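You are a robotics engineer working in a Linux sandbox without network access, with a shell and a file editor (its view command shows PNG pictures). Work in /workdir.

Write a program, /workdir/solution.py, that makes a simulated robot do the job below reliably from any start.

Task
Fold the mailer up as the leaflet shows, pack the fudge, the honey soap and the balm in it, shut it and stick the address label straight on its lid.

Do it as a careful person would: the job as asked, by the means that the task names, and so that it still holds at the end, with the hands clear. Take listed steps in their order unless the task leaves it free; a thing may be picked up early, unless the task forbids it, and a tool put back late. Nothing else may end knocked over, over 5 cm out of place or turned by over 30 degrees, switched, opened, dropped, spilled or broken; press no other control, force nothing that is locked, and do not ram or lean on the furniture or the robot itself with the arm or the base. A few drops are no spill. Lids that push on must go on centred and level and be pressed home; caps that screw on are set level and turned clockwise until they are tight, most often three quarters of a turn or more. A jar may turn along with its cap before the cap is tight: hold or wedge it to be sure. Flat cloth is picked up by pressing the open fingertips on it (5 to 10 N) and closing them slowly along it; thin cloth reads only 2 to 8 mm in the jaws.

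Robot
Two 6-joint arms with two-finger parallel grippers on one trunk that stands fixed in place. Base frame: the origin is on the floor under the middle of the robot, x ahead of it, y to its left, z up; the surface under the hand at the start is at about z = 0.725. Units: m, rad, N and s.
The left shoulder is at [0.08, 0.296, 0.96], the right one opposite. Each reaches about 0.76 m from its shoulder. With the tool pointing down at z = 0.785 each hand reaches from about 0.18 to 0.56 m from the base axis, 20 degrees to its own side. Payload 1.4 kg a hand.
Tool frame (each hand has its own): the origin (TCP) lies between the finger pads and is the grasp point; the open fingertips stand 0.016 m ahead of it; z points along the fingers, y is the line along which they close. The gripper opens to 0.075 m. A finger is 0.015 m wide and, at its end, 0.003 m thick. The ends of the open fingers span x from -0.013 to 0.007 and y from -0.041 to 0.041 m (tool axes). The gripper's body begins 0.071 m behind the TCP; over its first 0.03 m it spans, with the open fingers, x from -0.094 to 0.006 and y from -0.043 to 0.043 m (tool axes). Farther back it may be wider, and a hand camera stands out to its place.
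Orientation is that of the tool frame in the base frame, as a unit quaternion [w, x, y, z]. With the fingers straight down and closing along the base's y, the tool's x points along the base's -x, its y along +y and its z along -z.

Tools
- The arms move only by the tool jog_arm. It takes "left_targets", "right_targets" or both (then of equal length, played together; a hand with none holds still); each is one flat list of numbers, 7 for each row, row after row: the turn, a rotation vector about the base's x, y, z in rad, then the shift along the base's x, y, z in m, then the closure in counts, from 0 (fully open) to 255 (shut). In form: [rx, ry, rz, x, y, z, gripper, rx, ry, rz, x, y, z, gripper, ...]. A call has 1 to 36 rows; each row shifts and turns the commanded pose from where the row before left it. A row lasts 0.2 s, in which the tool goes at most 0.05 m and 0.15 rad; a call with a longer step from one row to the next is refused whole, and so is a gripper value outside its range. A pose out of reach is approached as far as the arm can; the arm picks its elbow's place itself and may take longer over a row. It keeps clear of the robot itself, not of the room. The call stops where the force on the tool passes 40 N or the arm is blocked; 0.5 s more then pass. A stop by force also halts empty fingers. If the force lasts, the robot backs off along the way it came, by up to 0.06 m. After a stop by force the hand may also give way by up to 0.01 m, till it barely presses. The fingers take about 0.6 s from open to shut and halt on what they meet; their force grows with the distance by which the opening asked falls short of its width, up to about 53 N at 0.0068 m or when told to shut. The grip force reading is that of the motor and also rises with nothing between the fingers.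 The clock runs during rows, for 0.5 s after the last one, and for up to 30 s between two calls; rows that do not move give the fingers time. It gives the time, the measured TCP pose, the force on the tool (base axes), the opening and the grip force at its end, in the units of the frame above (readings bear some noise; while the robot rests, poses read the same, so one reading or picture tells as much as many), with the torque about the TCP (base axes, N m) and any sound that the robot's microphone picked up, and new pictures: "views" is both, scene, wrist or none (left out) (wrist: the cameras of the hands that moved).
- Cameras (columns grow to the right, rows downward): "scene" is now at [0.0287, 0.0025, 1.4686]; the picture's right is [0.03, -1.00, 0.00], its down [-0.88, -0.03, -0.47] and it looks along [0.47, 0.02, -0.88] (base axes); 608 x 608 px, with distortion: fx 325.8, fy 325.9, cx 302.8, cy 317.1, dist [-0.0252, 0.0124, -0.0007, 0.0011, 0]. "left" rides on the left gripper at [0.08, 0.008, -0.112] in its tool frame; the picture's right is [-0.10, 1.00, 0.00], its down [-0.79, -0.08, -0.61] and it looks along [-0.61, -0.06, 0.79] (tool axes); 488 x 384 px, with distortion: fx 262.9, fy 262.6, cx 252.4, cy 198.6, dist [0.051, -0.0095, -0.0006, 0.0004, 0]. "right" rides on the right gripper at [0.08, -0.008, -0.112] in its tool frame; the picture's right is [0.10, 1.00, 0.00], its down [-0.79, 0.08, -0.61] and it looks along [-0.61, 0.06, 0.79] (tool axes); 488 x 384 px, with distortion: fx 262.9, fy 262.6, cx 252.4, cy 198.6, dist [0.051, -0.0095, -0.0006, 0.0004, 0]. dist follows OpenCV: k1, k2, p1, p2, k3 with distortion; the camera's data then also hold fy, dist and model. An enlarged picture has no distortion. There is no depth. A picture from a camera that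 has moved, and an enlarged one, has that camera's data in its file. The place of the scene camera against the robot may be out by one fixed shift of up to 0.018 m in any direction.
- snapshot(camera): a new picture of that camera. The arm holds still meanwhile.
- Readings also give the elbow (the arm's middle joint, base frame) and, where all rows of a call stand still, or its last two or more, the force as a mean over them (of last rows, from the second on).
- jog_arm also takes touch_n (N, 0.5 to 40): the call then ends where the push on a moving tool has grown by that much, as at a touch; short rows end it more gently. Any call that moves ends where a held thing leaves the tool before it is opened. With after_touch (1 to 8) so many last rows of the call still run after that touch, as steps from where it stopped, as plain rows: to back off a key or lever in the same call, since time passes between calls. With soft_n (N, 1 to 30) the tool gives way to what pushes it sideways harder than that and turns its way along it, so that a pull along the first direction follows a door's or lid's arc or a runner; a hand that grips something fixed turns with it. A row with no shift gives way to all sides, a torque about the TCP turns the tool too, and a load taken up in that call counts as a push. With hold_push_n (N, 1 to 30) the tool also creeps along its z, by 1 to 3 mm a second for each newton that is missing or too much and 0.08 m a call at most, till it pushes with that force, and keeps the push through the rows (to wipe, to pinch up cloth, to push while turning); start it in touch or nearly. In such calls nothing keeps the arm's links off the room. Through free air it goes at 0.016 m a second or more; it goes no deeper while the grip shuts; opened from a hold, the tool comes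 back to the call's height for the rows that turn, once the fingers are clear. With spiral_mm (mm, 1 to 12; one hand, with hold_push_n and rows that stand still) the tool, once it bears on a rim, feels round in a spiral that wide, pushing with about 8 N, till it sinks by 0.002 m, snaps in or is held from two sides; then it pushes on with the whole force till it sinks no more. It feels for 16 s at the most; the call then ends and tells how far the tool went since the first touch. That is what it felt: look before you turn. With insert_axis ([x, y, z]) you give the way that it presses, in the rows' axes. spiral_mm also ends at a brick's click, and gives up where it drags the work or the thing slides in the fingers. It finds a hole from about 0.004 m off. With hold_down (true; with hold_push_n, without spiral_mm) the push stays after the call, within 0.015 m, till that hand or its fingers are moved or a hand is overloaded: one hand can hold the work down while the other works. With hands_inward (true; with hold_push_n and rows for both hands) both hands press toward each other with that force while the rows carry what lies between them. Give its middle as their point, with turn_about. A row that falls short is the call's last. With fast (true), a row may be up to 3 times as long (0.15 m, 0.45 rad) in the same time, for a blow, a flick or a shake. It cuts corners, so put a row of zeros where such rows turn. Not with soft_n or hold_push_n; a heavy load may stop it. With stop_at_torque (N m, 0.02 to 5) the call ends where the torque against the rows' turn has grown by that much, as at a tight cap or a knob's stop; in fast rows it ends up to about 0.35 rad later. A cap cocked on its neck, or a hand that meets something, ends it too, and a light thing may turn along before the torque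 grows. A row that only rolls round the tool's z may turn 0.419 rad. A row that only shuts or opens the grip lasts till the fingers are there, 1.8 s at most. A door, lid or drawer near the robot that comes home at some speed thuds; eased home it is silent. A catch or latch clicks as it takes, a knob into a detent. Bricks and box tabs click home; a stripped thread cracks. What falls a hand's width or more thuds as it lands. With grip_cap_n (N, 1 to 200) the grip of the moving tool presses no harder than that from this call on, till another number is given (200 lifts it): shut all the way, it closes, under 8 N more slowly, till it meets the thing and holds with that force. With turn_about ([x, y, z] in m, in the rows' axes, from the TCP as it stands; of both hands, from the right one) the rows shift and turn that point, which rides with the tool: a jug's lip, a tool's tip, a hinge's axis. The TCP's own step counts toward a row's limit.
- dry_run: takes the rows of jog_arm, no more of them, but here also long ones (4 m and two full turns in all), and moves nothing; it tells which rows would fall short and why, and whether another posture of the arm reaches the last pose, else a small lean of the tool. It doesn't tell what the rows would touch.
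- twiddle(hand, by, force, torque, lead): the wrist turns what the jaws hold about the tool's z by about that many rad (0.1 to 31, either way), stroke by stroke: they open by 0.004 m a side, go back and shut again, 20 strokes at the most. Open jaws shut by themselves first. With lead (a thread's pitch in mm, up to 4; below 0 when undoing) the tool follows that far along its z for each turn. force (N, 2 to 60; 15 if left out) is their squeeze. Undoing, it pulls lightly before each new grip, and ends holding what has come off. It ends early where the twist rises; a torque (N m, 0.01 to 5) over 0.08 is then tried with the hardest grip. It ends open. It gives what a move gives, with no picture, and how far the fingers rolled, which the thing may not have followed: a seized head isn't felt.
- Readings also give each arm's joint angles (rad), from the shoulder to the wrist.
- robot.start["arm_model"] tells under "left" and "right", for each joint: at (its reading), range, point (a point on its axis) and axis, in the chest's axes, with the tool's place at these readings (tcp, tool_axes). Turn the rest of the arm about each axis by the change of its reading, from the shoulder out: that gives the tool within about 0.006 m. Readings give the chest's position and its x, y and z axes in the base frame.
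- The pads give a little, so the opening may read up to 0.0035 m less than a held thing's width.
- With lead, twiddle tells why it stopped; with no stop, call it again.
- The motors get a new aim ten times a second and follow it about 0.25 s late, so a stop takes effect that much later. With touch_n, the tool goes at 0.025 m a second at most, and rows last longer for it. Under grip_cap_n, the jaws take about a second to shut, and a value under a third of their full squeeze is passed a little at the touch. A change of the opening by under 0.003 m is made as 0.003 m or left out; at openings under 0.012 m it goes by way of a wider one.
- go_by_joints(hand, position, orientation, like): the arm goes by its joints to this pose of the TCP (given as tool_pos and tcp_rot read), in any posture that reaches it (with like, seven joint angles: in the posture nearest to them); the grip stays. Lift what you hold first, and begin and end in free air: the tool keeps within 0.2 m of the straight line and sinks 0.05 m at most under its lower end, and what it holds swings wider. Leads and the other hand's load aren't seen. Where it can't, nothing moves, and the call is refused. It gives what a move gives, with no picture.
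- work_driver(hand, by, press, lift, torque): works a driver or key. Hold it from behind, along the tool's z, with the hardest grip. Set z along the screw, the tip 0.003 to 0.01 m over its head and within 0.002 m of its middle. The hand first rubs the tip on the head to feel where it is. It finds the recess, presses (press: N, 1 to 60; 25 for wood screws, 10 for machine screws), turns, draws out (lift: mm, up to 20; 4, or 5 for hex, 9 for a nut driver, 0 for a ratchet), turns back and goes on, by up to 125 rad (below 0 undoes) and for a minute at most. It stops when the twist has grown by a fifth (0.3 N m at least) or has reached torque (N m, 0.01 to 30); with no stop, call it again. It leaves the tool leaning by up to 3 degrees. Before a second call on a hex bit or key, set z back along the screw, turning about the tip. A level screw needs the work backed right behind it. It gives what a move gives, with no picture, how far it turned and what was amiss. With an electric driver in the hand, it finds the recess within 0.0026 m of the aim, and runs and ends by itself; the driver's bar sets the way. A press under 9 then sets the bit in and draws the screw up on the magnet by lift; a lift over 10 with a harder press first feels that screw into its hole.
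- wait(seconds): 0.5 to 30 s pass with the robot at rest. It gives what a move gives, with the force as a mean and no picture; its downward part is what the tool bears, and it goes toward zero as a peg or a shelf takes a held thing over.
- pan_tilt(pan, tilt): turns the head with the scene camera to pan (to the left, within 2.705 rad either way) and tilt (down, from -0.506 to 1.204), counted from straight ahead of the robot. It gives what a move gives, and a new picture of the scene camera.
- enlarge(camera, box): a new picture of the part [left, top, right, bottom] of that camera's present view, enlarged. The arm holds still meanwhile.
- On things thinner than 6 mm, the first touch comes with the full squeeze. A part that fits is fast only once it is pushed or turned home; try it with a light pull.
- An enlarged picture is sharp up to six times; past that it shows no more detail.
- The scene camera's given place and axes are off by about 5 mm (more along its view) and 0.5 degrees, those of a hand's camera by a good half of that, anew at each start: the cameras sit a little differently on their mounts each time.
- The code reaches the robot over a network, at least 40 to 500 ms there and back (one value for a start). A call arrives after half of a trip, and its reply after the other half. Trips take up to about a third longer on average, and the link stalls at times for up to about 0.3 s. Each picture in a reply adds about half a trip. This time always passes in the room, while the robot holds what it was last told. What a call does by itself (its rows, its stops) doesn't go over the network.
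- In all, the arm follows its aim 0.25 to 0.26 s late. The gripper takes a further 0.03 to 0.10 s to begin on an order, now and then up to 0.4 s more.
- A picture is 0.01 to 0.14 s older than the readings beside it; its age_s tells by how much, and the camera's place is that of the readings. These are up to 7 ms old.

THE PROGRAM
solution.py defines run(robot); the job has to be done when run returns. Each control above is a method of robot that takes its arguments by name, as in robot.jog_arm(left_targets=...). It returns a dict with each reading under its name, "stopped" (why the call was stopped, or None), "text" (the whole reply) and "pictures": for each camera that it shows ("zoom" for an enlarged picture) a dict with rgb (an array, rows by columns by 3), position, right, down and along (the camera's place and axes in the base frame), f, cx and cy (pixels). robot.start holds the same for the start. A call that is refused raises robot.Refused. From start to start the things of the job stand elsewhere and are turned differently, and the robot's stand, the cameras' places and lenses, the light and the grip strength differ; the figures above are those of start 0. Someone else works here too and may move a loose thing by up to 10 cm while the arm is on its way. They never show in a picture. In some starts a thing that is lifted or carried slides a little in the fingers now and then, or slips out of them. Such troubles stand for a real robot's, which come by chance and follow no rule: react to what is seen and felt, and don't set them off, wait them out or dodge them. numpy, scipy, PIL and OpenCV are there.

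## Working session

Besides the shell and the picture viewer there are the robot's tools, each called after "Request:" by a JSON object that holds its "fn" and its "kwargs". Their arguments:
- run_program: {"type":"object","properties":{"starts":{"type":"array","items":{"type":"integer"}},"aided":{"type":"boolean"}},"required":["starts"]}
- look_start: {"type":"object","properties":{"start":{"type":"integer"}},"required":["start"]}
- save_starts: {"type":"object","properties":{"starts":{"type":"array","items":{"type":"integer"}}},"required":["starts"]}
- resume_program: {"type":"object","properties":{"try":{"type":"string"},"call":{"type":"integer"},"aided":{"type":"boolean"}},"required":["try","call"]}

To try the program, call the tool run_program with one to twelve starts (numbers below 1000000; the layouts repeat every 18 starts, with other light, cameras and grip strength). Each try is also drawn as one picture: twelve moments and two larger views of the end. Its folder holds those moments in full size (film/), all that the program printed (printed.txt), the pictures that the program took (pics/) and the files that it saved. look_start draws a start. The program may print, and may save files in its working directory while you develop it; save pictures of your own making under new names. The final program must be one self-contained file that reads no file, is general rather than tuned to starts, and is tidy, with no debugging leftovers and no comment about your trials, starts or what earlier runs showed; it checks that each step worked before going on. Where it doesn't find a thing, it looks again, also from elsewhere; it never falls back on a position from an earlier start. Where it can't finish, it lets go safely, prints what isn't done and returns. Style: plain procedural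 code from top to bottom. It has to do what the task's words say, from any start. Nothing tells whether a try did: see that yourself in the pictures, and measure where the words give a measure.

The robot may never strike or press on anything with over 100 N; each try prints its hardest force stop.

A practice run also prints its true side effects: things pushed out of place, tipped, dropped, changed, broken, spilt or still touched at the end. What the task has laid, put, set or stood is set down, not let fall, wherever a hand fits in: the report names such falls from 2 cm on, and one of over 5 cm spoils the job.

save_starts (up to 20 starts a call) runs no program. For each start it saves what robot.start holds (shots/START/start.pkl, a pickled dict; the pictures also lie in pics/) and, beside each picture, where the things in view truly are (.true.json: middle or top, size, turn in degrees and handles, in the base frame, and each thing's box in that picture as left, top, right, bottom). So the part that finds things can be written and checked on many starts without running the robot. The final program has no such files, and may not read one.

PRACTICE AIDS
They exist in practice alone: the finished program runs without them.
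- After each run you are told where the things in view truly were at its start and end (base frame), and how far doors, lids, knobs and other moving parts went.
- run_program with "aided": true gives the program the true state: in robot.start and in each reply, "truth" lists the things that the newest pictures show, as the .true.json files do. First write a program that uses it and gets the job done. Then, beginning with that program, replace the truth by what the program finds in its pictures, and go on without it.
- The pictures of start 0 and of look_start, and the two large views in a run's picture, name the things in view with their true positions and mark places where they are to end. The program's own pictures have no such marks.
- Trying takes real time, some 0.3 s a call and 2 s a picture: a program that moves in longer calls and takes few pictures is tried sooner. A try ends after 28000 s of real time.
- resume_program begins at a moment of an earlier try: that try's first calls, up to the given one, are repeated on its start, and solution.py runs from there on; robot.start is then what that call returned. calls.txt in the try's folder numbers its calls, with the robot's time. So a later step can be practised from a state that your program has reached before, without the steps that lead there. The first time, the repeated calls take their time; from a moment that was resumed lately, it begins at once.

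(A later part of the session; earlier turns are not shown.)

```bash
cd /workdir && cat src/48_route.py src/50_start.py
```

```text
# ---------------------------------------------------------------- keeping clear of things

BODY = np.array([(86, 0, -135, 20), *[(x, y, -86, 12) for x in (-4, -33, -62, -90) for y in (-43, 0, 43)], (-44, 0, -125, 31),
                 (-44, 0, -152, 31), (-44, 0, -180, 31), (-82, 0, -110, 15), (15, 0, -138, 8), (50, 0, -136, 8)], float)
FINGER = np.array([(1, 2, -5, 6), (-5, 3, -19, 11), (-3, 5, -38, 10), (-25, 5, -40, 13), (-4, 9, -60, 12), (-28, 9, -60, 14), (-52, 9, -64, 14)], float)
DETOURS = sorted(itertools.product((0, -70, -140), (0, 70, 140, -70), (0, 60, 120, 200)), key=np.linalg.norm)


def bulk(side, q, width):
    """Middles and radii of balls that fill camera, hand, fingers, load, wrist and forearm, in this order."""
    T, points, axes = chain(S[side], q)
    finger = FINGER + (0, width / 2, 0, 0)
    balls = np.vstack([BODY, finger, finger * (1, -1, 1, 1), *S[side]["load"]])
    wrist = apply(T, (-44, 0, -183)) - 45 * axes[4]
    arm = [wrist, (wrist + points[3]) / 2, *np.linspace(points[3], points[2], 6)]
    return np.vstack([apply(T, balls[:, :3]), arm]), np.r_[balls[:, 3], [39] * len(arm)]


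def ease(side, q):
    """How comfortable a posture is: the least of the degrees left in the joints and the millimetres to the robot and the table."""
    low, high = S[side]["range"].T
    p, r = bulk(side, q, 0.0)
    _, points, _ = chain(S[side], q)
    margins = r + np.r_[26, [10] * (len(p) - 9), [0] * 8]
    trunk = np.hypot(np.maximum(p[:, 0] - 151, 0), np.maximum(np.abs(p[:, 2] - 827) - 20, 0))
    column = np.vstack([np.linspace(points[0] * (1, 1, 0) + 850 * Z, points[1], 5), np.linspace(points[1], points[2], 8)])
    own = np.linalg.norm(p[:-6, None] - column, axis=2).min(1) - margins[:-6] - 40
    table = (p[:, 2] - r)[np.r_[:len(BODY), -8:0]].min() - TABLE - 3
    return min(np.degrees(np.minimum(q - low, high - q)).min(), (trunk - margins).min(), own.min(), table)


def leeway(side, T):
    q = posture(side, T)
    return -100.0 if q is None else ease(side, q)


def block(T, length, width, height):
    """Points that fill a block standing on T."""
    return apply(T, list(itertools.product(*(np.linspace(a, b, int((b - a) / 14) + 2) for a, b in
                                             ((-length / 2, length / 2), (-width / 2, width / 2), (0, height))))))


def panel_points(outline):
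    grid = itertools.product(*(np.arange(a + 7, b, 14) for a, b in zip(outline.min(0), outline.max(0))))
    inner = [(u, v, CARD / 2) for u, v in grid if cv2.pointPolygonTest(outline.astype(np.float32), (float(u), float(v)), False) > 0]
    return np.vstack([*inner, rim_samples(outline, 9.0)[0]] if inner else [rim_samples(outline, 9.0)[0]])


SHEETS = {name: panel_points(panel[3]) for name, panel in PANELS.items()}


def mailer_points(box, angles):
    return np.vstack([apply(box @ panel_pose(name, angles), SHEETS[name]) for name in PANELS])


def room(side, q, width, tree):
    """How far (mm) the arm keeps from these obstacles."""
    arm = S[side]
    p, r = bulk(side, q + arm["error"][:6], width)
    return (tree.query(apply(mount(arm, arm["error"]), p))[0] - r).min()


def apart(side, q, width):
    """How far (mm) the arm keeps from the other one."""
    other = OTHER[side]
    (p, r), (p2, r2) = bulk(side, q, width), bulk(other, S[other]["aim"], S[other]["width"])
    return (np.linalg.norm(p[:, None] - p2, axis=2) - r[:, None] - r2).min()


def route(side, goal, width):
    """Postures that lead to the goal posture clear of everything, by the smallest detour that does."""
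    arm, tree = S[side], cKDTree(np.vstack([mailer_points(S["box"], S["angles"]), *S["things"].values()]))

    def margin(q):
        return min(room(side, q, width, tree), apart(side, q, width) - 5, ease(side, q) + 18, true_tip(arm, q)[2, 3] - TABLE)

    def worst(stops, bar):
        least = np.inf
        for a, b in zip(stops, stops[1:]):
            for s in np.linspace(0, 1, int(np.abs(b - a).max() / 0.05) + 3)[1:]:
                least = min(least, margin(a + s * (b - a)))
                if least < bar:
                    return least
        return least

    wanted, best = min(22, margin(arm["aim"]) - 3, margin(goal) - 3), (-np.inf, None)
    for (x, y, z), shares in itertools.product(DETOURS, ((0.5,), (0, 1), (0.75,), (0.25,))):
        by = [arm["aim"] + s * (goal - arm["aim"]) for s in shares]
        stops = [solve(arm, shift(x, SIGN[side] * y, z) @ true_tip(arm, q), q)[0] for q in by] + [goal]
        best = max(best, (worst([arm["aim"], *stops], best[0]), stops), key=lambda found: found[0])
        if best[0] >= wanted:
            break
    if (x, y, z) != (0, 0, 0): print("   detour", side, (x, y, z), shares, round(best[0]), round(wanted))  #D
    expect(best[0] >= min(0, wanted - 5), f"the {side} hand finds no free way")
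    return best[1]


def travel(goals, width=None):
    """Takes each hand ({side: pose}) through free air. After a stop, the robot is told the goal outright as well."""
    for side, goal in goals.items():
        arm, q = S[side], posture(side, goal)
        expect(q is not None, f"the {side} hand cannot reach {np.round(goal[:3, 3])}")
        wide = arm["width"] if width is None else width
        if np.abs(q - arm["aim"]).max() > 0.002 or wide != arm["width"]:
            stops = route(side, q, max(wide, arm["width"])) if S["robot"] else [q]
            go(side, *[(stop, wide) for stop in stops], speed=220, settle=1)
        if arm["lost"] and S["robot"]:
            T = chain(arm, q)[0] @ shift(0, 0, -TIP)
            w = rotvec(T)
            half = np.linalg.norm(w) / 2
            with contextlib.suppress(S["robot"].Refused):
                S["reply"] = S["robot"].go_by_joints(hand=side, position=(T[:3, 3] / 1e3).tolist(), like=np.insert(q, 2, 0.0).tolist(),
                                                     orientation=np.r_[np.cos(half), np.sin(half) * unit(w)].tolist())
                arm.update(aim=q, sent=T, lost=False)


def park_pose(side):
    return hand((300, SIGN[side] * 480, 980), yaw=SIGN[side] * 20)


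def park(*sides):
    travel({side: park_pose(side) for side in sides})


# ---------------------------------------------------------------- rehearsing steps, to choose where to do them

def on_top(point):
    """How far inside the table's edge a point lies."""
    return cv2.pointPolygonTest(S["table"], (float(point[0]), float(point[1])), True)


def cramp(margin, wanted):
    S["strain"] += max(0.0, wanted - margin) ** 2 / wanted
    if DEBUG and margin < wanted - 1: S["why"].append((round(max(0.0, wanted - margin) ** 2 / wanted), [f.name for f in traceback.extract_stack()[-5:-1]], wanted, round(margin)))  #D
    expect(S["strain"] < S["bar"], "too cramped")


def mime(paths):
    """Takes the hands along their paths in thought only."""
    for side, path in paths.items():
        arm = S[side]
        for item in path:
            place, arm["width"] = place_and_width(item, arm["aim"], arm["width"])
            arm["aim"], short = (place, 0.0) if place.ndim == 1 else solve(arm, place)
            cramp(ease(side, arm["aim"]) - short, 6)
            cramp(room(side, arm["aim"], arm["width"], S["tree"]), 15)
            cramp(apart(side, arm["aim"], arm["width"]) + S["closeness"], 15)
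            S["swept"].append(np.c_[bulk(side, arm["aim"], arm["width"])])
            if (p := aim(side)[:3, 3])[2] < TABLE + 8:
                cramp(on_top(p), 12)


def mind(box):
    """Checks, in a rehearsal, that the mailer would lie on the table and clear of other things."""
    if not S["robot"]:
        cramp(4 * S["tree"].query(mailer_points(box, S["angles"]), distance_upper_bound=20)[0].min(), 60)
        cramp(min(on_top(p) for p in apply(box, [(-30, -90, 0), (-30, 90, 0)])), 10)


def rehearse(steps, bar=np.inf, **state):
    """How cramped these steps would be from the present state with these changes (0 is best), and balls that fill the arms' way."""
    real = dict(S)
    S.update({side: dict(S[side]) for side in SIDES}, robot=None, strain=0.0, swept=[], bar=bar, closeness=25 * bool(state), **state)
    S.update(angles=dict(S["angles"]), firm=set(S["firm"]), things=dict(S["things"]), tree=cKDTree(np.vstack([*S["things"].values(), 0 * X])))
    S["why"] = WHY; WHY.clear()  #D
    try:
        if state:
            mind(S["box"])
        steps()
    except Failed as why:
        S["strain"] = np.inf
        WHY.append((999, str(why)))  #D
    result = S["strain"], S["swept"]
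    S.clear()
    S.update(real)
    return result


def least_cramped(choices, steps):
    """The choice with which steps(choice) is least cramped; of nearly equal ones, the earliest."""
    best = (np.inf, choices[0])
    for choice in choices:
        best = min(best, (rehearse(lambda: steps(choice), best[0] - 0.5)[0], choice), key=lambda found: found[0])
        if best[0] < 0.5:
            break
    return best[1]


def lying(x, y, yaw):
    return shift(x, y, TABLE) @ turn(Z, yaw)


def best_place(steps, usual, **state):
    """The place for the mailer where these steps are least cramped: where it lies, or one round a usual place (x, y, yaw)."""
    def oddness(offset):
        return np.linalg.norm(np.multiply(offset, (0.06, 0.03, 0.25)))

    def cost(offset):
        if offset not in costs:
            bar = min(costs.values(), default=np.inf) - oddness(offset)
            costs[offset] = oddness(offset) + rehearse(steps, bar, box=lying(*usual + offset), **state)[0]
        return costs[offset]

    usual, costs = usual + np.r_[(S["left"]["error"][9:11] + S["right"]["error"][9:11]) / 2, 0], {}
    staying = oddness(np.r_[S["box"][:2, 3], heading(S["box"])] - usual) + rehearse(steps, box=S["box"], **state)[0] - 5
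    if staying < 0:
        return S["box"]
    best = min(sorted(itertools.product((0, -32, 32, 64), (0, -48, 48, 96, 144), (0, 16, -16)), key=oddness), key=cost)
    for step in (2, 1):
        moves = [s * step * d for d in np.diag((8, 12, 4)) for s in (1, -1)]
        while cost(better := min((tuple(best + d) for d in moves), key=cost)) < cost(best):
            best = better
    if DEBUG: print("  place", usual + best, round(cost(best), 1), "staying", round(staying, 1), len(costs), rehearse(steps, box=lying(*usual + best), **state) and sorted(WHY, reverse=True)[:3])  #D
    return S["box"] if staying <= cost(best) else lying(*usual + best)


# ---------------------------------------------------------------- getting ready

def find(name):
    """Looks for a thing on the table, if need be with the nearer arm elsewhere and the head turned, and notes the room it takes."""
    side = "right" if name == "label" else "left"
    T = spot_thing(snapshot("scene"), name)
    for x, y, z, pan in ((180, 600, 1060, 0.3), (450, 300, 1020, -0.2), (330, 250, 1000, 0.5)):
        if T is None:
            travel({side: hand((x, SIGN[side] * y, z), SIGN[side] * 30, 35)})
            T = spot_thing(turned_head(SIGN[side] * pan), name)
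            turned_head(0)
    expect(T is not None, f"the {name} was not found")
    quality, closer = fit_thing(close_up(apply(T, shape_of(name)), 20), name, T, (4, 2, 1, 0.4))
    T = closer if quality > 0.5 else T
    if name == "label":
        T = T @ turn(Z, wrap(heading(T), 180) - heading(T))
        S["things"].update(feeder=block(T @ shift(39, 0, 0), 116, 120, 75), label=block(T @ shift(-30, 0, 66), 25, 60, 9))
    else:
        S["things"][name] = block(T, *GOODS[name][:2], 18)
    S["seen"][name] = T
    print("   found", name, T[:2, 3], round(heading(T)), round(quality, 2))  #D
    return T


def turned_head(pan):
    S["reply"] = S["robot"].pan_tilt(pan=S["head"][0] + pan, tilt=S["head"][1])
    return view_of(S["reply"]["pictures"]["scene"], "scene")


def begin(robot):
    """Parks the arms and finds everything. The flat blank sets the frame in which all is measured."""
    S.update(robot=robot, reply=robot.start, head=robot.start["head pan, tilt"], scene=np.eye(4), angles={}, firm=set(), things={}, seen={},
             clicks=0, inside=set(), **{side: read_arm(robot.start, side) for side in SIDES})
    move({side: [(park_pose(side), 0.0)] for side in SIDES}, speed=220)
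    for _ in range(3):
        S["overview"] = snapshot("scene")
        S["box"] = search_blank(S["overview"])
        if S["box"] is not None:
            view = close_up(apply(S["box"], edge_points(RIM)[0]), 15)
            if found := locate_camera(view, S["box"], (20, 12, 8, 5, 3, 3)):
                break
    else:
        raise Failed("the flat mailer was not found")
    S["scene"], S["overview"]["pose"] = found[0] @ inv(view["pose"]), found[0]
    survey_table(S["overview"])
    for name in THINGS:
        find(name)


VIEWS = [(0, 0, 0), (-60, 0, 0), (-110, 0, 0), (-90, 0, 35), (-40, -30, 0), (0, 0, -45), (0, 30, 0), (0, 0, 40), (50, 0, -35), (70, 0, 0),
         (40, -25, 0), (0, 15, -20)]


def calibrate(side, views):
    """Looks at the flat blank from these yaws, pitches and rolls, to learn where the hand truly is."""
    arm, sign = S[side], SIGN[side]
    tree, blank, known = cKDTree(np.vstack(list(S["things"].values()))), S["box"], (list(arm["views"]), arm["error"])
    for yaw, pitch, roll in views:
        eye = hand((0, 0, 0), sign * yaw, pitch, sign * roll) @ arm["eye"]
        for (u, v), far in itertools.product(((20, 30), (110, 40), (0, 110), (-30, 0)), (260, 300, 220, 340)):
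            T = pose(eye, apply(S["box"], (u, sign * v, 0)) - far * eye[:3, :3] @ unit((0, -0.25, 1))) @ inv(arm["eye"])
            q = posture(side, T) if T[2, 3] > TABLE + 100 else None
            if q is not None and ease(side, q) > 4 and room(side, q, 0.0, tree) > 35:
                travel({side: T}, 0.0)
                view = snapshot(side)
                if found := locate_camera(view, S["box"]):
                    arm["views"].append((view["joints"], *found))
                    fit_arm(side)
                break
    print(side, len(arm["views"]), np.round(np.degrees(arm["error"][:9]), 2), np.round(arm["error"][9:12], 1), np.round(arm["error"][15:], 1))  #D
    park(side)
    locate_mailer()
    print("   blank", np.round(gap(blank, S["box"]), 1))  #D
    if max(gap(blank, S["box"])) > 3:
        arm["views"], arm["error"] = known
        raise Failed("the mailer has been moved")
    S["box"] = blank
    expect(len(arm["views"]) >= 4, f"the {side} hand's camera did not make out the mailer")
```

```bash
cd /workdir && cat src/60_handling.py src/95_job.py
```

```text
# ---------------------------------------------------------------- ways of handling card

FINGERS = np.array([(x, y * np.interp(h, (0, 15, 28, 42, 58), (3, 5, 8, 13, 19)), -h) for h in range(0, 60, 2) for y in (-1, 1)
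                    for x in np.linspace(7, -4 - 0.97 * h, 8)])


def on(name, angle, point):
    """Where a point given on the flat blank lies in the mailer's frame, when its panel is folded by this angle."""
    return apply(panel_pose(name, {**S["angles"], name: angle}), point)


def from_side(side, p, behind, above, spin=0.0):
    """The hand reaching in to p from its own side, its wrist swung by these angles towards the lid and upwards."""
    sign = SIGN[side]
    return S["box"] @ hand(p, -sign * behind, 0, -sign * (90 - above)) @ turn(Z, sign * spin)


def touching(name, angle, point, T):
    """The shut hand, turned as T, with its tips at a point of a folded panel and backed off till it only touches the outside."""
    panel = S["box"] @ panel_pose(name, {**S["angles"], name: angle})
    T = pose(T, apply(panel, (*point, CARD / 2)))
    p = apply(inv(panel) @ T, FINGERS)
    outline = PANELS[name][3].astype(np.float32)
    over = np.array([cv2.pointPolygonTest(outline, (float(u), float(v)), False) >= 0 for u, v, _ in p])
    return shift(-panel[:3, 2] * np.max(p[over, 2])) @ T


def reached(side, T):
    q, short = solve(S[side], T, joints(side))
    expect(short < 8, f"the {side} hand cannot reach {np.round(T[:3, 3])}")
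    return q


def expect_grip(side, width, slack, what):
    if S["robot"]:
        expect(abs(opening(side) - width) < slack, f"the {side} hand does not hold the {what} (it is {opening(side):.1f} mm open)")


def lead(side, T, width=None, steady=False, **options):
    """Goes to a pose against a load, ahead of it by as much as the soft joints are now behind.

    With steady, the other hand, which holds the mailer, makes up for what it has given way.
    """
    other = OTHER[side]
    paths = {side: [(reached(side, T) + S[side]["aim"] - joints(side), S[side]["width"] if width is None else width)]}
    if steady:
        paths[other] = [S[other]["aim"] + S["steady"]["joints"] - joints(other)]
    move(paths, **{"speed": 80, **options})


def relax(side, *path):
    """Takes the load off both hands after a steadied push."""
    move({side: path, OTHER[side]: [S["steady"]["aim"]] * len(path)}, speed=60)


def loaded(side, T, push, point=(0, 0, 0)):
    """Joint aims that make the soft arm rest at T while a point of the hand pushes with this force (N)."""
    q = reached(side, T)
    now, points, axes = chain(S[side], q)
    return q + np.cross(axes, (apply(now, point) - points) / 1e3) @ push / STIFFNESS


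def bear_down(side, spot, load, aside=0.0):
    """From a place without load just above a spot, presses down on it with about this force, and with another aside."""
    if not S["robot"]:
        return go(side, spot)
    free = force(side)[2]
    go(side, loaded(side, up(-load / 12, spot), aside - 0.8 * load * Z), speed=40, settle=2)
    for _ in range(4):
        missing = load - (force(side)[2] - free)
        if abs(missing) < 1.5 + 0.1 * load:
            break
        go(side, up(-np.clip(missing / 4, -2, 3), aim(side)), speed=20, settle=2)


def hold(side, spot, load, aside=0.0):
    """Presses the shut fingers on a spot of the mailer, which follows them as far as they slide."""
    travel({side: up(80, spot)}, 0.0)
    go(side, up(6, spot), settle=1)
    bear_down(side, spot, load, aside)
    S["box"] = shift((tip(side) - spot)[:3, 3] * (1, 1, 0)) @ S["box"]


def ease_off(*sides, rise=60):
    """Lets the arms' springs relax and lifts the hands."""
    move({side: [up(2, tip(side)), up(10, tip(side))] for side in sides}, speed=50)
    move({side: [up(rise, aim(side))] for side in sides}, speed=200)


def drag(goal, spots):
    """Slides the mailer over the table under the fingertips, set down at these spots (u, v, yaw and pitch of a left hand)."""
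    spots = {side: S["box"] @ hand((u, SIGN[side] * v, CARD), SIGN[side] * yaw, pitch) for side, (u, v, yaw, pitch) in spots.items()}
    travel({side: up(90, spot) for side, spot in spots.items()}, 0.0)
    move({side: [up(6, spot)] for side, spot in spots.items()}, settle=1)
    for side, spot in spots.items():
        bear_down(side, spot, 9)
    ends = {side: goal @ inv(S["box"]) @ tip(side) for side in spots}
    for _ in range(3 if S["robot"] else 1):
        move({side: [shift((end - tip(side))[:3, 3] * (1, 1, 0)) @ aim(side)] for side, end in ends.items()}, speed=60, settle=1)
    ease_off(*spots)
    S["box"] = blend(S["box"], goal, 0.85)


def bring(goal):
    """Drags the mailer to a place, round whatever stands in its way."""
    def sweep(via):
        for A, B in ((S["box"], via), (via, goal)):
            for s in (0.2, 0.4, 0.6, 0.8):
                mind(blend(A, B, s))

    if "front" in S["angles"]:
        choices = list(itertools.product((-5,), (175, 155, 200), (-90, -75), (14, 30)))
    elif S["angles"]:
        choices = list(itertools.product((-5,), (125, 175, 70), (-90, -75), (14, 0, 30)))
    else:
        choices = list(itertools.product((30, -30), (125, 175, 70), (0, -45, -90, 45), (14, 0, 30)))
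    for _ in range(6):
        far, angle = gap(S["box"], goal)
        if far < 8 and angle < 3:
            return
        vias = [goal] + [via for via in (pose(goal, S["box"][:3, 3]), pose(S["box"], goal[:3, 3])) if angle > 8 and far > 20]
        via, spots = min(vias, key=lambda via: rehearse(lambda: sweep(via))[0] + 10 * (via is not goal)), {}
        for side in SIDES:
            spots[side] = least_cramped(choices, lambda spot: drag(via, {**spots, side: spot}))
        print("  drag", spots, via is goal, rehearse(lambda: sweep(via))[0], rehearse(lambda: drag(via, spots))[0])  #D
        drag(via, spots)
        park(*SIDES)
        locate_mailer()
        show(); truth()  #D
    expect(gap(S["box"], goal)[0] < 15, "the mailer did not slide where it should")


def take_handle(side):
    """Pinches the raised front wall, stands it upright and holds the mailer down by it."""
    def grip(angle):
        return S["box"] @ turn(Y, angle - 90, (-56.5, 0, CARD / 2)) @ hand((-56.5, SIGN[side] * 38, 27), -SIGN[side] * 90, 33)

    G = grip(S["angles"]["front"])
    travel({side: up(40, G @ shift(0, 0, -45))}, 36.0)
    go(side, G @ shift(0, 0, -45), G, speed=100, settle=1)
    go(side, 0.0, settle=3, grip_cap_n=200)
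    expect_grip(side, 4, 3, "front wall")
    go(side, grip(90), speed=40, settle=1)
    S["angles"]["front"] = 90.0
    bear_down(side, grip(90), 10)
    look_at_mailer()
    S["handle"] = inv(S["box"]) @ tip(side)
    st("handle", side); show()  #D


def pinch_side_wall(side, pitch):
    G = S["box"] @ hand((-33, SIGN[side] * 88.5, 42) if pitch > 20 else (-22, SIGN[side] * 88.5, 34), 0, pitch)
    travel({side: up(100, G)}, 34.0)
    go(side, G, speed=100, settle=1)
    go(side, 0.0, settle=3, grip_cap_n=25)
    expect_grip(side, 9.5, 3.5, "side wall")
    return G


def take_side_wall(side, pitch):
    """Holds the mailer down by a finished side wall."""
    bear_down(side, pinch_side_wall(side, pitch), 12)
    look_at_mailer()
    S["handle"] = inv(S["box"]) @ tip(side)
    S["steady"] = {"joints": joints(side), "aim": S[side]["aim"]}
    st("wall", side); show()  #D


def leave_handle(side):
    go(side, tip(side), speed=40)
    go(side, 28.0, settle=1, grip_cap_n=200)
    go(side, aim(side) @ shift(0, 0, -70), speed=150)
    park(side)
    look_at_mailer()


def carry_tray(side, pitch, goal):
    G = pinch_side_wall(side, pitch)
    end = goal @ inv(S["box"]) @ G
    go(side, up(8, G), up(8, end), end, speed=80, settle=1)
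    S["box"] = goal
    leave_handle(side)


def move_mailer(goal):
    """Carries the mailer by a finished side wall, or drags it if it has none."""
    ways = [(side, pitch) for side in SIDES if f"{side} inner" in S["firm"] for pitch in (30, 22 if "tuck" in S["firm"] else 8)]
    if not ways:
        return bring(goal)
    for _ in range(2):
        if max(gap(S["box"], goal)) > 5:
            carry_tray(*least_cramped(ways, lambda way: carry_tray(*way, goal)), goal)
            show(); truth()  #D


def retreat():
    """Lets go gently and takes both hands away. A good that is still held goes back where it came from."""
    if S["left"]["load"] and opening("left") > 40:
        go("left", pose(tip("left"), (*tip("left")[:2, 3], TABLE + 110)))
        travel({"left": up(40, S["picked"])})
        go("left", S["picked"], speed=60, settle=1)
    S["left"]["load"] = []
    away = [side for side in SIDES if gap(tip(side), park_pose(side))[0] > 30]
    for side in away:
        go(side, tip(side), speed=40)
        go(side, min(OPEN, opening(side) + 18) if opening(side) > 0.2 else 0.0, grip_cap_n=200, settle=1)
        q = solve(S[side], aim(side) @ shift(0, 0, -35))[0]
        go(side, q, solve(S[side], up(60, true_tip(S[side], q)), q)[0], speed=80)
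    park(*SIDES)


# ---------------------------------------------------------------- the job

def back_wall_steps():
    if S["angles"].get("back", 0) < 25:
        bend_wing()
        lift_lid()
    else:
        hold_floor()
    raise_back_wall()


def right_ear_steps():
    take_handle("left")
    for wall in ("front", "back"):
        fold_ear("right", wall)
    park("right")
    leave_handle("left")


def left_side_steps():
    take_handle("right")
    for wall in ("front", "back"):
        fold_ear("left", wall)
    straighten_back_wall("left")
    raise_side("left")
    roll_side("left")


def right_side_steps():
    take_side_wall("left", 8)
    raise_side("right")
    roll_side("right")
    S["firm"] |= {"front", "back"}
    S["angles"].update(front=90.0, back=90.0)


def tray_steps():
    raise_front_wall()
    right_ear_steps()
    left_side_steps()
    right_side_steps()


def tuck_steps():
    take_side_wall("left", 30)
    fold_tuck("right")
    leave_handle("left")


def wing_steps(side):
    take_side_wall(OTHER[side], 30)
    fold_wing(side)
    leave_handle(OTHER[side])


def lid_steps():
    hold_by_rim("left")
    shut_lid("right")


def last_steps():
    lid_steps()
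    lay_label(S["way"])


def plan(steps, usual, **state):
    """Where to do these steps, and balls that fill the mailer's way there and the arms' ways. The goods can be moved, so they don't count."""
    state["things"] = {name: points for name, points in S["things"].items() if name not in GOODS}
    goal = best_place(steps, vec(*usual), **state)
    way = np.vstack([mailer_points(blend(S["box"], goal, s), S["angles"]) for s in (0.25, 0.5, 0.75, 1)])
    return goal, np.vstack([np.c_[way, np.full(len(way), 10.0)], *rehearse(steps, box=goal, **state)[1]])


def arrange(steps, usual, later=np.zeros((0, 4))):
    """Takes the mailer to a good place for these steps, and the goods out of their way and of the later ones'."""
    goal, busy = plan(steps, usual)
    S["busy"] = np.vstack([busy, later])
    loose = sorted(set(GOODS) - S["inside"], key=lambda name: -S["seen"][name][1, 3])
    view = snapshot("scene") if loose else None
    for name in loose:
        if name not in S["things"] or fit_thing(view, name, S["seen"][name], (2,))[0] < 0.4:
            find(name)
    for name in loose:
        if in_the_way(S["things"][name]):
            set_aside(name)
    if goal is not S["box"]:
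        move_mailer(goal)


def get_ready():
    """Drags the flat blank to where the folding begins, and looks at it anew there if that is far off."""
    start = S["box"]
    arrange(back_wall_steps, (315, -14, 3), plan(tray_steps, (375, 11, 0), angles={"back": 80.0, "lid": -25.0, "left wing": 28.0})[1])
    if gap(start, S["box"])[0] > 60:
        for side in SIDES:
            calibrate(side, VIEWS[1::2])


def arranged(steps, *usual):
    arrange(steps, usual)
    steps()


def shut():
    """Shuts the lid in a place where the label can be laid on it. If it has jammed before, the wings are folded anew."""
    if S["tries"]:
        arranged(lambda: wing_steps("right"), 356, 42, 0)
        arranged(lambda: wing_steps("left"), 368, -18, 0)
    S["way"] = label_way()
    arrange(last_steps, (368, -18, 0))
    lid_steps()


JOB = [
    ("cal left", lambda: calibrate("left", VIEWS)),
    ("calibrate", lambda: calibrate("right", VIEWS)),
    ("ready", get_ready),
    ("back", lambda: arranged(back_wall_steps, 315, -14, 3)),
    ("second", lambda: arrange(tray_steps, (375, 11, 0))),
    ("front", lambda: arranged(raise_front_wall, 375, 11, 0)),
    ("rears", lambda: arranged(right_ear_steps, 375, 11, 0)),
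    ("lside", lambda: arranged(left_side_steps, 395, 11, 0)),
    ("rside", lambda: arranged(right_side_steps, 400, 11, 0)),
    ("topack", lambda: arrange(over_tray, (392, 15, 0))),
    ("fudge", lambda: pack("fudge")),
    ("soap", lambda: pack("soap")),
    ("balm", lambda: pack("balm")),
    ("tuck", lambda: arranged(tuck_steps, 392, 12, 0)),
    ("rwing", lambda: arranged(lambda: wing_steps("right"), 356, 42, 0)),
    ("lwing", lambda: arranged(lambda: wing_steps("left"), 368, -18, 0)),
    ("shut", shut),
    ("label", lambda: lay_label(take_label())),
]
```

```bash
cd /workdir && cat src/70_fold.py
```

```text
# ---------------------------------------------------------------- folding

def wing_stroke():
    """The shut fingertips slide over the table against the left wing's edge, push on it and lift it."""
    def pusher(angle, w, push=0.0, short=0.0):
        a, before = np.radians((angle, start))
        T = S["box"] @ hand((186, 84 + short + 54 * np.cos(a), w + 54 * (np.sin(a) - np.sin(before))), 0, 5, -12)
        return loaded("left", T, -push * S["box"][:3, 1]) if push else T

    start = max(0.0, S["angles"].get("left wing", 0.0))
    travel({"left": pusher(start, 70, short=8)}, 0.0)
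    go("left", pusher(start, 6, short=8), settle=1)
    bear_down("left", pusher(start, 0, short=8), 6)
    w = apply(inv(S["box"]), aim("left")[:3, 3])[2]
    go("left", *[pusher(start, w + rise, push) for push, rise in ((1, 3), (3.5, 3), (3.5, 3), (3.5, -1), (13, 0))], speed=25, settle=1)
    st("in", "left")  #D
    go("left", *[pusher(start, w + rise, 13) for rise in (2, 4, 6)],
       *[pusher(start + (72 - start) * s, w + 6, push) for s, push in zip(np.arange(1, 9) / 8, (13, 13, 13, 13, 10, 7, 5, 4))], speed=30)
    pause(3)
    st("bent", "left")  #D
    go("left", pusher(50, w + 20, short=10), pusher(0, 110, short=30), speed=100)


def bend_wing():
    """Bends the left wing up from the flat blank, so that it can be pinched."""
    hold("right", S["box"] @ hand((160, -10, CARD), 40, 32), 25, 5 * S["box"][:3, 1])
    for _ in range(5):
        wing_stroke()
        S["angles"]["left wing"] = S["angles"].get("left wing", 0.0) + (20 if S["robot"] else 35)
        look_at_mailer(**{"left wing": 30})
        show()  #D
        if S["angles"]["left wing"] > 28:
            break
    ease_off("right")
    park(*SIDES)
    look_at_mailer()
    show(); truth()  #D
    expect(S["angles"]["left wing"] > 18, "the wing did not bend")


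def hold_floor():
    hold("right", S["box"] @ hand((-32, -5, CARD), 90, 17, -17), 22)


def lift_lid():
    """Pinches the bent wing and swings lid and back wall up by it."""
    def grip(back, lid, wing):
        flat = hand((184, 116, CARD / 2), 0, 0, -90)
        return S["box"] @ panel_pose("left wing", {"back": back, "lid": lid, "left wing": wing}) @ flat

    wing = S["angles"]["left wing"]
    travel({"left": grip(0, 0, wing) @ shift(0, 0, -70)}, 22.0)
    go("left", grip(0, 0, wing), speed=100, settle=1)
    st("around", "left", "right")  #D
    go("left", 0.0, settle=3, grip_cap_n=200)
    expect_grip("left", 4, 3, "wing")
    hold_floor()
    st("pinched", "left")  #D
    for angles in ((15, 0, wing), (35, 0, 35), (55, -5, 25), (72, -15, 15), (88, -27, 5)):
        lead("left", grip(*angles))
        st(angles, "left", "right")  #D
    pause(2)
    go("left", grip(70, -15, 10), grip(50, -5, 15), speed=100)
    go("left", 30.0, settle=1)
    go("left", aim("left") @ shift(0, 0, -50))
    S["angles"].update({"back": 48.0, "lid": -5.0, "left wing": 15.0})
    look_at_mailer({"back": 0.1, "lid": 0.1}, back=15, lid=10)
    show(); truth()  #D
    expect(S["angles"]["back"] > 25, "the back wall did not lift")


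def raise_back_wall():
    """Pushes the half-raised back wall far over from outside, so that it springs back to about upright."""
    def pusher(angle, r, v, behind, above):
        return from_side("left", on("back", angle, (56.5 + r, v, -5)), behind, above)

    now = S["angles"]["back"] - 6
    go("left", (pusher(now, 70, 165, 12, 18), 0.0), pusher(now, 70, 74, 12, 18), settle=1)
    st("behind", "left")  #D
    for angle, r, behind, above in ((70, 60, 12, 18), (88, 55, 10, 20), (102, 53, 10, 25), (114, 52, 10, 30), (126, 52, 8, 35),
                                    (137, 52, 6, 38), (146, 52, 4, 40), (154, 52, 4, 40), (156, 52, 4, 40)):
        lead("left", pusher(angle, r, 74, behind, above))
        st(angle, "left")  #D
    pause(6)
    go("left", *[pusher(angle, 53, v, 10, above) for angle, v, above in ((110, 74, 30), (75, 74, 18), (75, 170, 18))], speed=80)
    ease_off("right")
    go("left", up(100, aim("left")))
    park(*SIDES)
    S["angles"].update(back=80.0, lid=-25.0)
    look_at_mailer({"back": 50.0, "lid": -10.0}, back=10, lid=20)
    show(); truth()  #D
    expect(S["angles"]["back"] > 64, "the back wall does not stand")


def raise_front_wall():
    """Rocks the mailer back by its lid, sets a fingertip under the front wall and pushes that far over."""
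    def rocker(angle):
        a, b = apply(turn(Y, angle, (57, 0, 0)) @ panel_pose("lid", S["angles"]), [(119, 20, 4.5), (229, 20, 4.5)])
        return S["box"] @ hand(a + (b - a) * (126 - a[0]) / (b[0] - a[0]), -45, 30)

    def pusher(u, w, lean):
        return S["box"] @ hand((u, -25, w), 90, 10, -lean)

    def pushing(angle):
        lean = np.interp(angle, (20, 70, 150), (22, 30, 48))
        face = np.radians(lean - 8)
        u, _, w = on("front", angle, (-103.5, 0, -3))
        if angle < 70:
            u, _, w = on("front", angle, (-118.7, 0, 0)) + 18 * vec(np.sin(face), 0, -np.cos(face)) - 4.5 * X
        return pusher(u, max(w, 5), lean)

    travel({"right": pusher(-140, 60, 12), "left": shift(-30, 0, 30) @ rocker(0)}, 0.0)
    go("left", rocker(-2), settle=1)
    for angle in (8, 16, 22, 27):
        lead("left", rocker(angle), speed=50, settle=1)
    mind(S["box"] @ turn(Y, 27, (57, 0, 0)))
    go("right", pusher(-135, 14, 15), pusher(-104, 8, 22), speed=80, settle=1)
    bear_down("right", pusher(-104, 0, 22), 5)
    st("under", "right", "left")  #D
    go("left", shift(-30, 0, 70) @ aim("left"), speed=60)
    spot = S["box"] @ hand((10, -15, CARD), -90, 22)
    travel({"left": up(100, spot)})
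    go("left", up(22, spot), up(12, spot), speed=80, settle=1)
    bear_down("left", spot, 22)
    S["angles"].update(front=20.0, back=S["angles"]["back"] - 8)
    look_at_mailer(front=15)
    st("held", "right", "left"); show()  #D
    for angle in (30, 42, 55, 72, 88, 102, 115, 127, 137, 145, 150, 152):
        lead("right", pushing(angle))
        st(angle, "right")  #D
    pause(6)
    go("right", pushing(120), pushing(90), pushing(72), shift(-15, 0, 80) @ pushing(72), speed=80)
    ease_off("left")
    park(*SIDES)
    S["angles"]["front"] = 82.0
    look_at_mailer({"front": 0.1}, {"front": 40.0})
    show(); truth()  #D
    expect(S["angles"]["front"] > 60, "the front wall does not stand")


EAR_WAYS = {  # the ear's angle, then yaw, pitch and roll of the left hand that pushes it
    "front": ((-15, -85, 30, 15), (10, -70, 40, 5), (40, -45, 45, -10), (70, -20, 40, -25), (95, 0, 30, -35), (120, 0, 22, -42),
              (138, 0, 18, -45), (153, 0, 15, -45)),
    "back": ((-25, -10, 20, -45), (10, -20, 35, -35), (40, -30, 45, -30), (70, -30, 45, -30), (95, -30, 45, -30), (120, -30, 45, -30),
             (138, -30, 45, -30), (153, -30, 45, -30))}


def fold_ear(side, wall):
    """Pushes an ear far in with the fingertips, so that it springs back to a right angle."""
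    name, sign = f"{side} {wall} ear", SIGN[side]
    point = (-86 if wall == "front" else 86, sign * 130)
    way = [touching(name, angle, point, S["box"] @ hand((0, 0, 0), sign * yaw, pitch, sign * roll))
           for angle, yaw, pitch, roll in EAR_WAYS[wall]]
    outside = shift(S["box"][:3, 1] * sign * 30) @ way[0]
    travel({side: up(70, outside)}, 0.0)
    go(side, outside, way[0], speed=100, settle=1)
    for T in way[1:]:
        lead(side, T)
    pause(4)
    st("ear", side)  #D
    go(side, way[5], way[4], way[3], up(70, way[3]), speed=100)
    S["angles"][name] = 88.0


def straighten_back_wall(side):
    """Nudges the back wall upright, where its crease's friction holds it."""
    def pusher(angle, v=74):
        return from_side(side, on("back", angle, (103, SIGN[side] * v, -5)), -10, 20)

    travel({side: up(40, pusher(58, 170))}, 0.0)
    go(side, pusher(58, 150), pusher(58), speed=100, settle=1)
    for angle in (78, 90, 93):
        lead(side, pusher(angle), settle=1)
    go(side, pusher(72), pusher(72, 170), up(80, pusher(72, 170)), speed=100)
    S["angles"]["back"] = 82.0


def straddling(side, outer, top, inner, r, low, u, pitch):
    """The open hand with one fingertip on the outer wall and one on the inner wall, folded by these angles; also its opening."""
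    sign, angles = SIGN[side], {"left outer": outer, "left top": top, "left inner": inner}
    a = apply(panel_pose("left inner", angles), (0, 163.1 + r, -0.5))[1:]
    b = apply(panel_pose("left outer", angles), (0, 93.4 + low, -0.5))[1:]
    (v, w), (dv, dw) = (a + b) / 2, a - b
    lean = 90 - np.degrees(np.arctan2(-dv, dw))
    return S["box"] @ shift(u, sign * v, w) @ turn(X, -sign * lean) @ hand((0, 0, 0), 0, pitch), np.clip(np.hypot(dv, dw), 13, OPEN)


def raise_side(side):
    """Tilts the mailer by its front wall, sets the fingertips under the side wall and stands that up."""
    sign, other = SIGN[side], OTHER[side]

    def tilted(angle):
        return turn(X, sign * angle, (0, -sign * 93, 0))

    def under(tilt, angle, above, r=112, below=0):
        a = np.radians(angle)
        p = apply(tilted(tilt), (-15, sign * (93.4 + r * np.cos(a)), 1.5 + r * np.sin(a))) - below * Z
        return from_side(side, p, -8, above)

    go(other, tip(other), S["box"] @ tilted(24) @ S["handle"], speed=50, settle=1)
    st("tilted", other)  #D
    travel({side: up(60, under(24, 0, 22, 170, 25))}, 0.0)
    go(side, under(24, 0, 22, 170, 25), under(24, 0, 22, 112, 25), under(24, 0, 20, 112, 8), speed=100, settle=1)
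    st("under", side); photo("under")  #D
    move({other: [S["box"] @ tilted(12) @ S["handle"], up(2, S["box"] @ S["handle"])],
          side: [under(12, 28, 18), under(0, 55, 16)]}, speed=40, settle=1)
    bear_down(other, S["box"] @ S["handle"], 12)
    st("lowered", side, other)  #D
    for angle in (62, 72):
        lead(side, under(0, angle, 15))
    S["angles"].update({f"{side} outer": 67.0, f"{side} top": 7.0, f"{side} inner": 7.0})
    look_at_mailer()
    st("raised", side, other); show()  #D


def draw_walls_in(side):
    """Bears down on the two folded ears of a side and draws them together, which stands the front and back wall upright."""
    spot = S["box"] @ hand((0, SIGN[side] * 92, 58), -SIGN[side] * 90, 12)
    travel({side: up(60, spot)}, 70.0)
    photo("ears", side); st("above", side)  #D
    go(side, up(7, spot), settle=1)
    lead(side, up(7, spot), settle=1)
    bear_down(side, spot, 12)
    st("ears", side)  #D
    go(side, 60.0, 50.0, settle=2)
    st("drawn", side)  #D


def roll_side(side):
    """Rolls the inner wall over the ears between the two fingertips, then presses the wall down till its tabs click."""
    clicks, other = S["clicks"], OTHER[side]
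    for state in ((88, 20, 16, 44, 38, -10, 10), (91, 42, 20, 46, 40, 5, 22), (91, 55, 38, 46, 34, 18, 33), (91, 68, 50, 46, 28, 28, 42),
                  (91, 78, 66, 46, 25, 33, 47), (91, 77, 86, 46, 22, 33, 49)):
        lead(side, *straddling(side, *state), speed=60, settle=1)
        st(state[:3], side)  #D
    leave_handle(other)
    if first := f"{other} inner" not in S["firm"]:
        draw_walls_in(other)
    lead(side, *straddling(side, 90, 72, 102, 46, 21, 31, 51), speed=60, settle=1)
    st("rolled", side)  #D
    press_home(side, clicks)
    if first:
        ease_off(other)
        park(other)
    go(side, 50.0, settle=1)
    go(side, aim(side) @ shift(0, 0, -60), up(60, aim(side) @ shift(0, 0, -70)), speed=100)
    park(side)
    S["angles"].update({f"{side} {name}": 90.0 for name in ("outer", "top", "inner")}, front=88.0, back=88.0)
    look_at_mailer()
    show(); truth(); print("clicks", S["clicks"] - clicks)  #D
    expect(S["clicks"] > clicks or not S["robot"], f"the {side} tabs did not click home")
    S["firm"] |= {f"{side} {name}" for name in ("outer", "top", "inner", "front ear", "back ear")}


def press_home(side, clicks):
    """Leans the palm on the rolled wall's top, and squeezes and frees the wall by turns till its tabs are home in their slots."""
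    def lean(load):
        nonlocal depth
        while force(side)[2] - free < load and force(side)[2] < 31 and depth < 30:
            depth += 1.5
            go(side, up(-depth, true_tip(S[side], loaded(side, spot, -min(depth, 14) * Z, (6, 0, -75)))), speed=20, settle=1)
            st(depth, side)  #D

    if not S["robot"]:
        return go(side, up(-12, tip(side)), tip(side))
    spot = tip(side)
    for squeeze, afresh in ((10, True), (50, False), (20, True), (50, False), (6, True)):
        if afresh:
            go(side, spot, speed=30)
        go(side, 0.0, grip_cap_n=squeeze, settle=4)
        if afresh:
            spot, free, depth = tip(side), force(side)[2], 0.0
        st("squeezed", side)  #D
        lean(25)
        go(side, 18.0, grip_cap_n=200, settle=2)
        st("freed", side)  #D
        lean(27)
        if S["clicks"] > clicks:
            break
    pause(2)
    st("home", side)  #D
    go(side, up(3, tip(side)), speed=30)


def across(p, pitch, side, outward=37):
    """The hand at p with one finger ahead of the other, leaning towards the robot."""
    return S["box"] @ shift(p) @ turn(Y, -pitch) @ turn(X, -SIGN[side] * outward) @ hand((0, 0, 0), SIGN[side] * -90)


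def on_lid(name, point, **angles):
    return apply(panel_pose(name, {**S["angles"], **angles}), point)


def fold_tuck(side):
    """Pinches the tuck flap and bends it forward, then pushes it on past a right angle with one finger."""
    def at(lid, tuck, r, w=CARD / 2):
        return on_lid("tuck", (228.6 + r, SIGN[side] * 48, w), lid=lid, tuck=tuck)

    def pushing(lid, tuck):
        return across(at(lid, tuck, 46, 0), 50, side) @ shift(0, -SIGN[side] * 20, 0)

    back, lid, tuck = (S["angles"].get(name, 0.0) for name in ("back", "lid", "tuck"))
    G = across(at(lid, tuck, 32), max(15.0, back + lid + tuck - 90), side)
    travel({side: G @ shift(0, 0, -60)}, 60.0)
    go(side, G, speed=100, settle=1)
    st("around", side)  #D
    go(side, 0.0, settle=3, grip_cap_n=200)
    expect_grip(side, 5, 4, "tuck flap")
    st("pinched", side)  #D
    for lid, tuck in ((-26, 45), (-26, 65), (-28, 88)):
        lead(side, across(at(lid, tuck, 35), back + lid + tuck - 90, side))
        st(tuck, side)  #D
    go(side, (across(at(-26, 80, 35, -4), 50, side) @ shift(0, -SIGN[side] * 20, 0), 40.0), pushing(-22, 74), speed=60)
    st("open", side)  #D
    for tuck in (90, 104, 116, 124):
        lead(side, pushing(-20, tuck), settle=1)
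        st(tuck, side)  #D
    pause(4)
    go(side, pushing(-20, 95), pushing(-20, 65), pushing(-20, 65) @ shift(0, 0, -60), speed=80)
    park(side)
    S["angles"].update(lid=-20.0, tuck=78.0)
    S["firm"].add("tuck")
    look_at_mailer({"tuck": 40.0}, lid=15, tuck=15)
    show(); truth(); print("   tuck", S["angles"]["tuck"])  #D


def fold_wing(side):
    """One finger pushes the wing round, the other ends behind the lid, and they squeeze it far over."""
    sign = SIGN[side]

    def funnel(angle, ahead, above, lid, slack=0.0):
        a, b = np.radians((angle, ahead))
        v, n = 39 * np.cos(a) + 2 * np.sin(a), 39 * np.sin(a) - 2 * np.cos(a)
        width = 56.0 if angle < 100 else slack + (n + 1.5) * np.cos(b) - (v - 1.5) * np.sin(b)
        T = S["box"] @ panel_pose("lid", {**S["angles"], "lid": lid}) @ shift(179, sign * (82.1 + v), CARD / 2 + n)
        return T @ turn(X, sign * ahead) @ hand((0, 0, 0), -sign * above, 0, -sign * 90) @ shift(0, sign * width / 2, 0), float(width)

    behind = funnel(-30, 25, 38, S["angles"]["lid"])[0]
    travel({side: up(40, behind @ shift(0, 0, -60))}, 56.0)
    go(side, behind @ shift(0, 0, -60), behind, speed=100, settle=1)
    st("behind", side)  #D
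    for state in ((15, 25, 38, -10), (40, 25, 35, -6), (65, 25, 30, -6), (90, 22, 20, -11), (112, 14, 12, -13, 13), (130, 8, 6, -13, 4),
                  (145, 5, 6, -13), (158, 5, 6, -13), (162, 5, 6, -13)):
        lead(side, *funnel(*state), steady=True, settle=1)
        st(state, side)  #D
    expect_grip(side, 19, 4, "wing against the lid")
    pause(8)
    relax(side, funnel(130, 8, 6, -13, 5), funnel(105, 16, 12, -13, 13), funnel(80, 25, 25, -13))
    go(side, up(40, aim(side) @ shift(0, 0, -70)))
    park(side)
    S["angles"].update({f"{side} wing": 93.0, "lid": -15.0})
    look_at_mailer({f"{side} wing": 30.0}, {f"{side} wing": 60.0}, lid=15)
    show(); truth()  #D
    expect(S["angles"][f"{side} wing"] > 82, f"the {side} wing is not folded")
```

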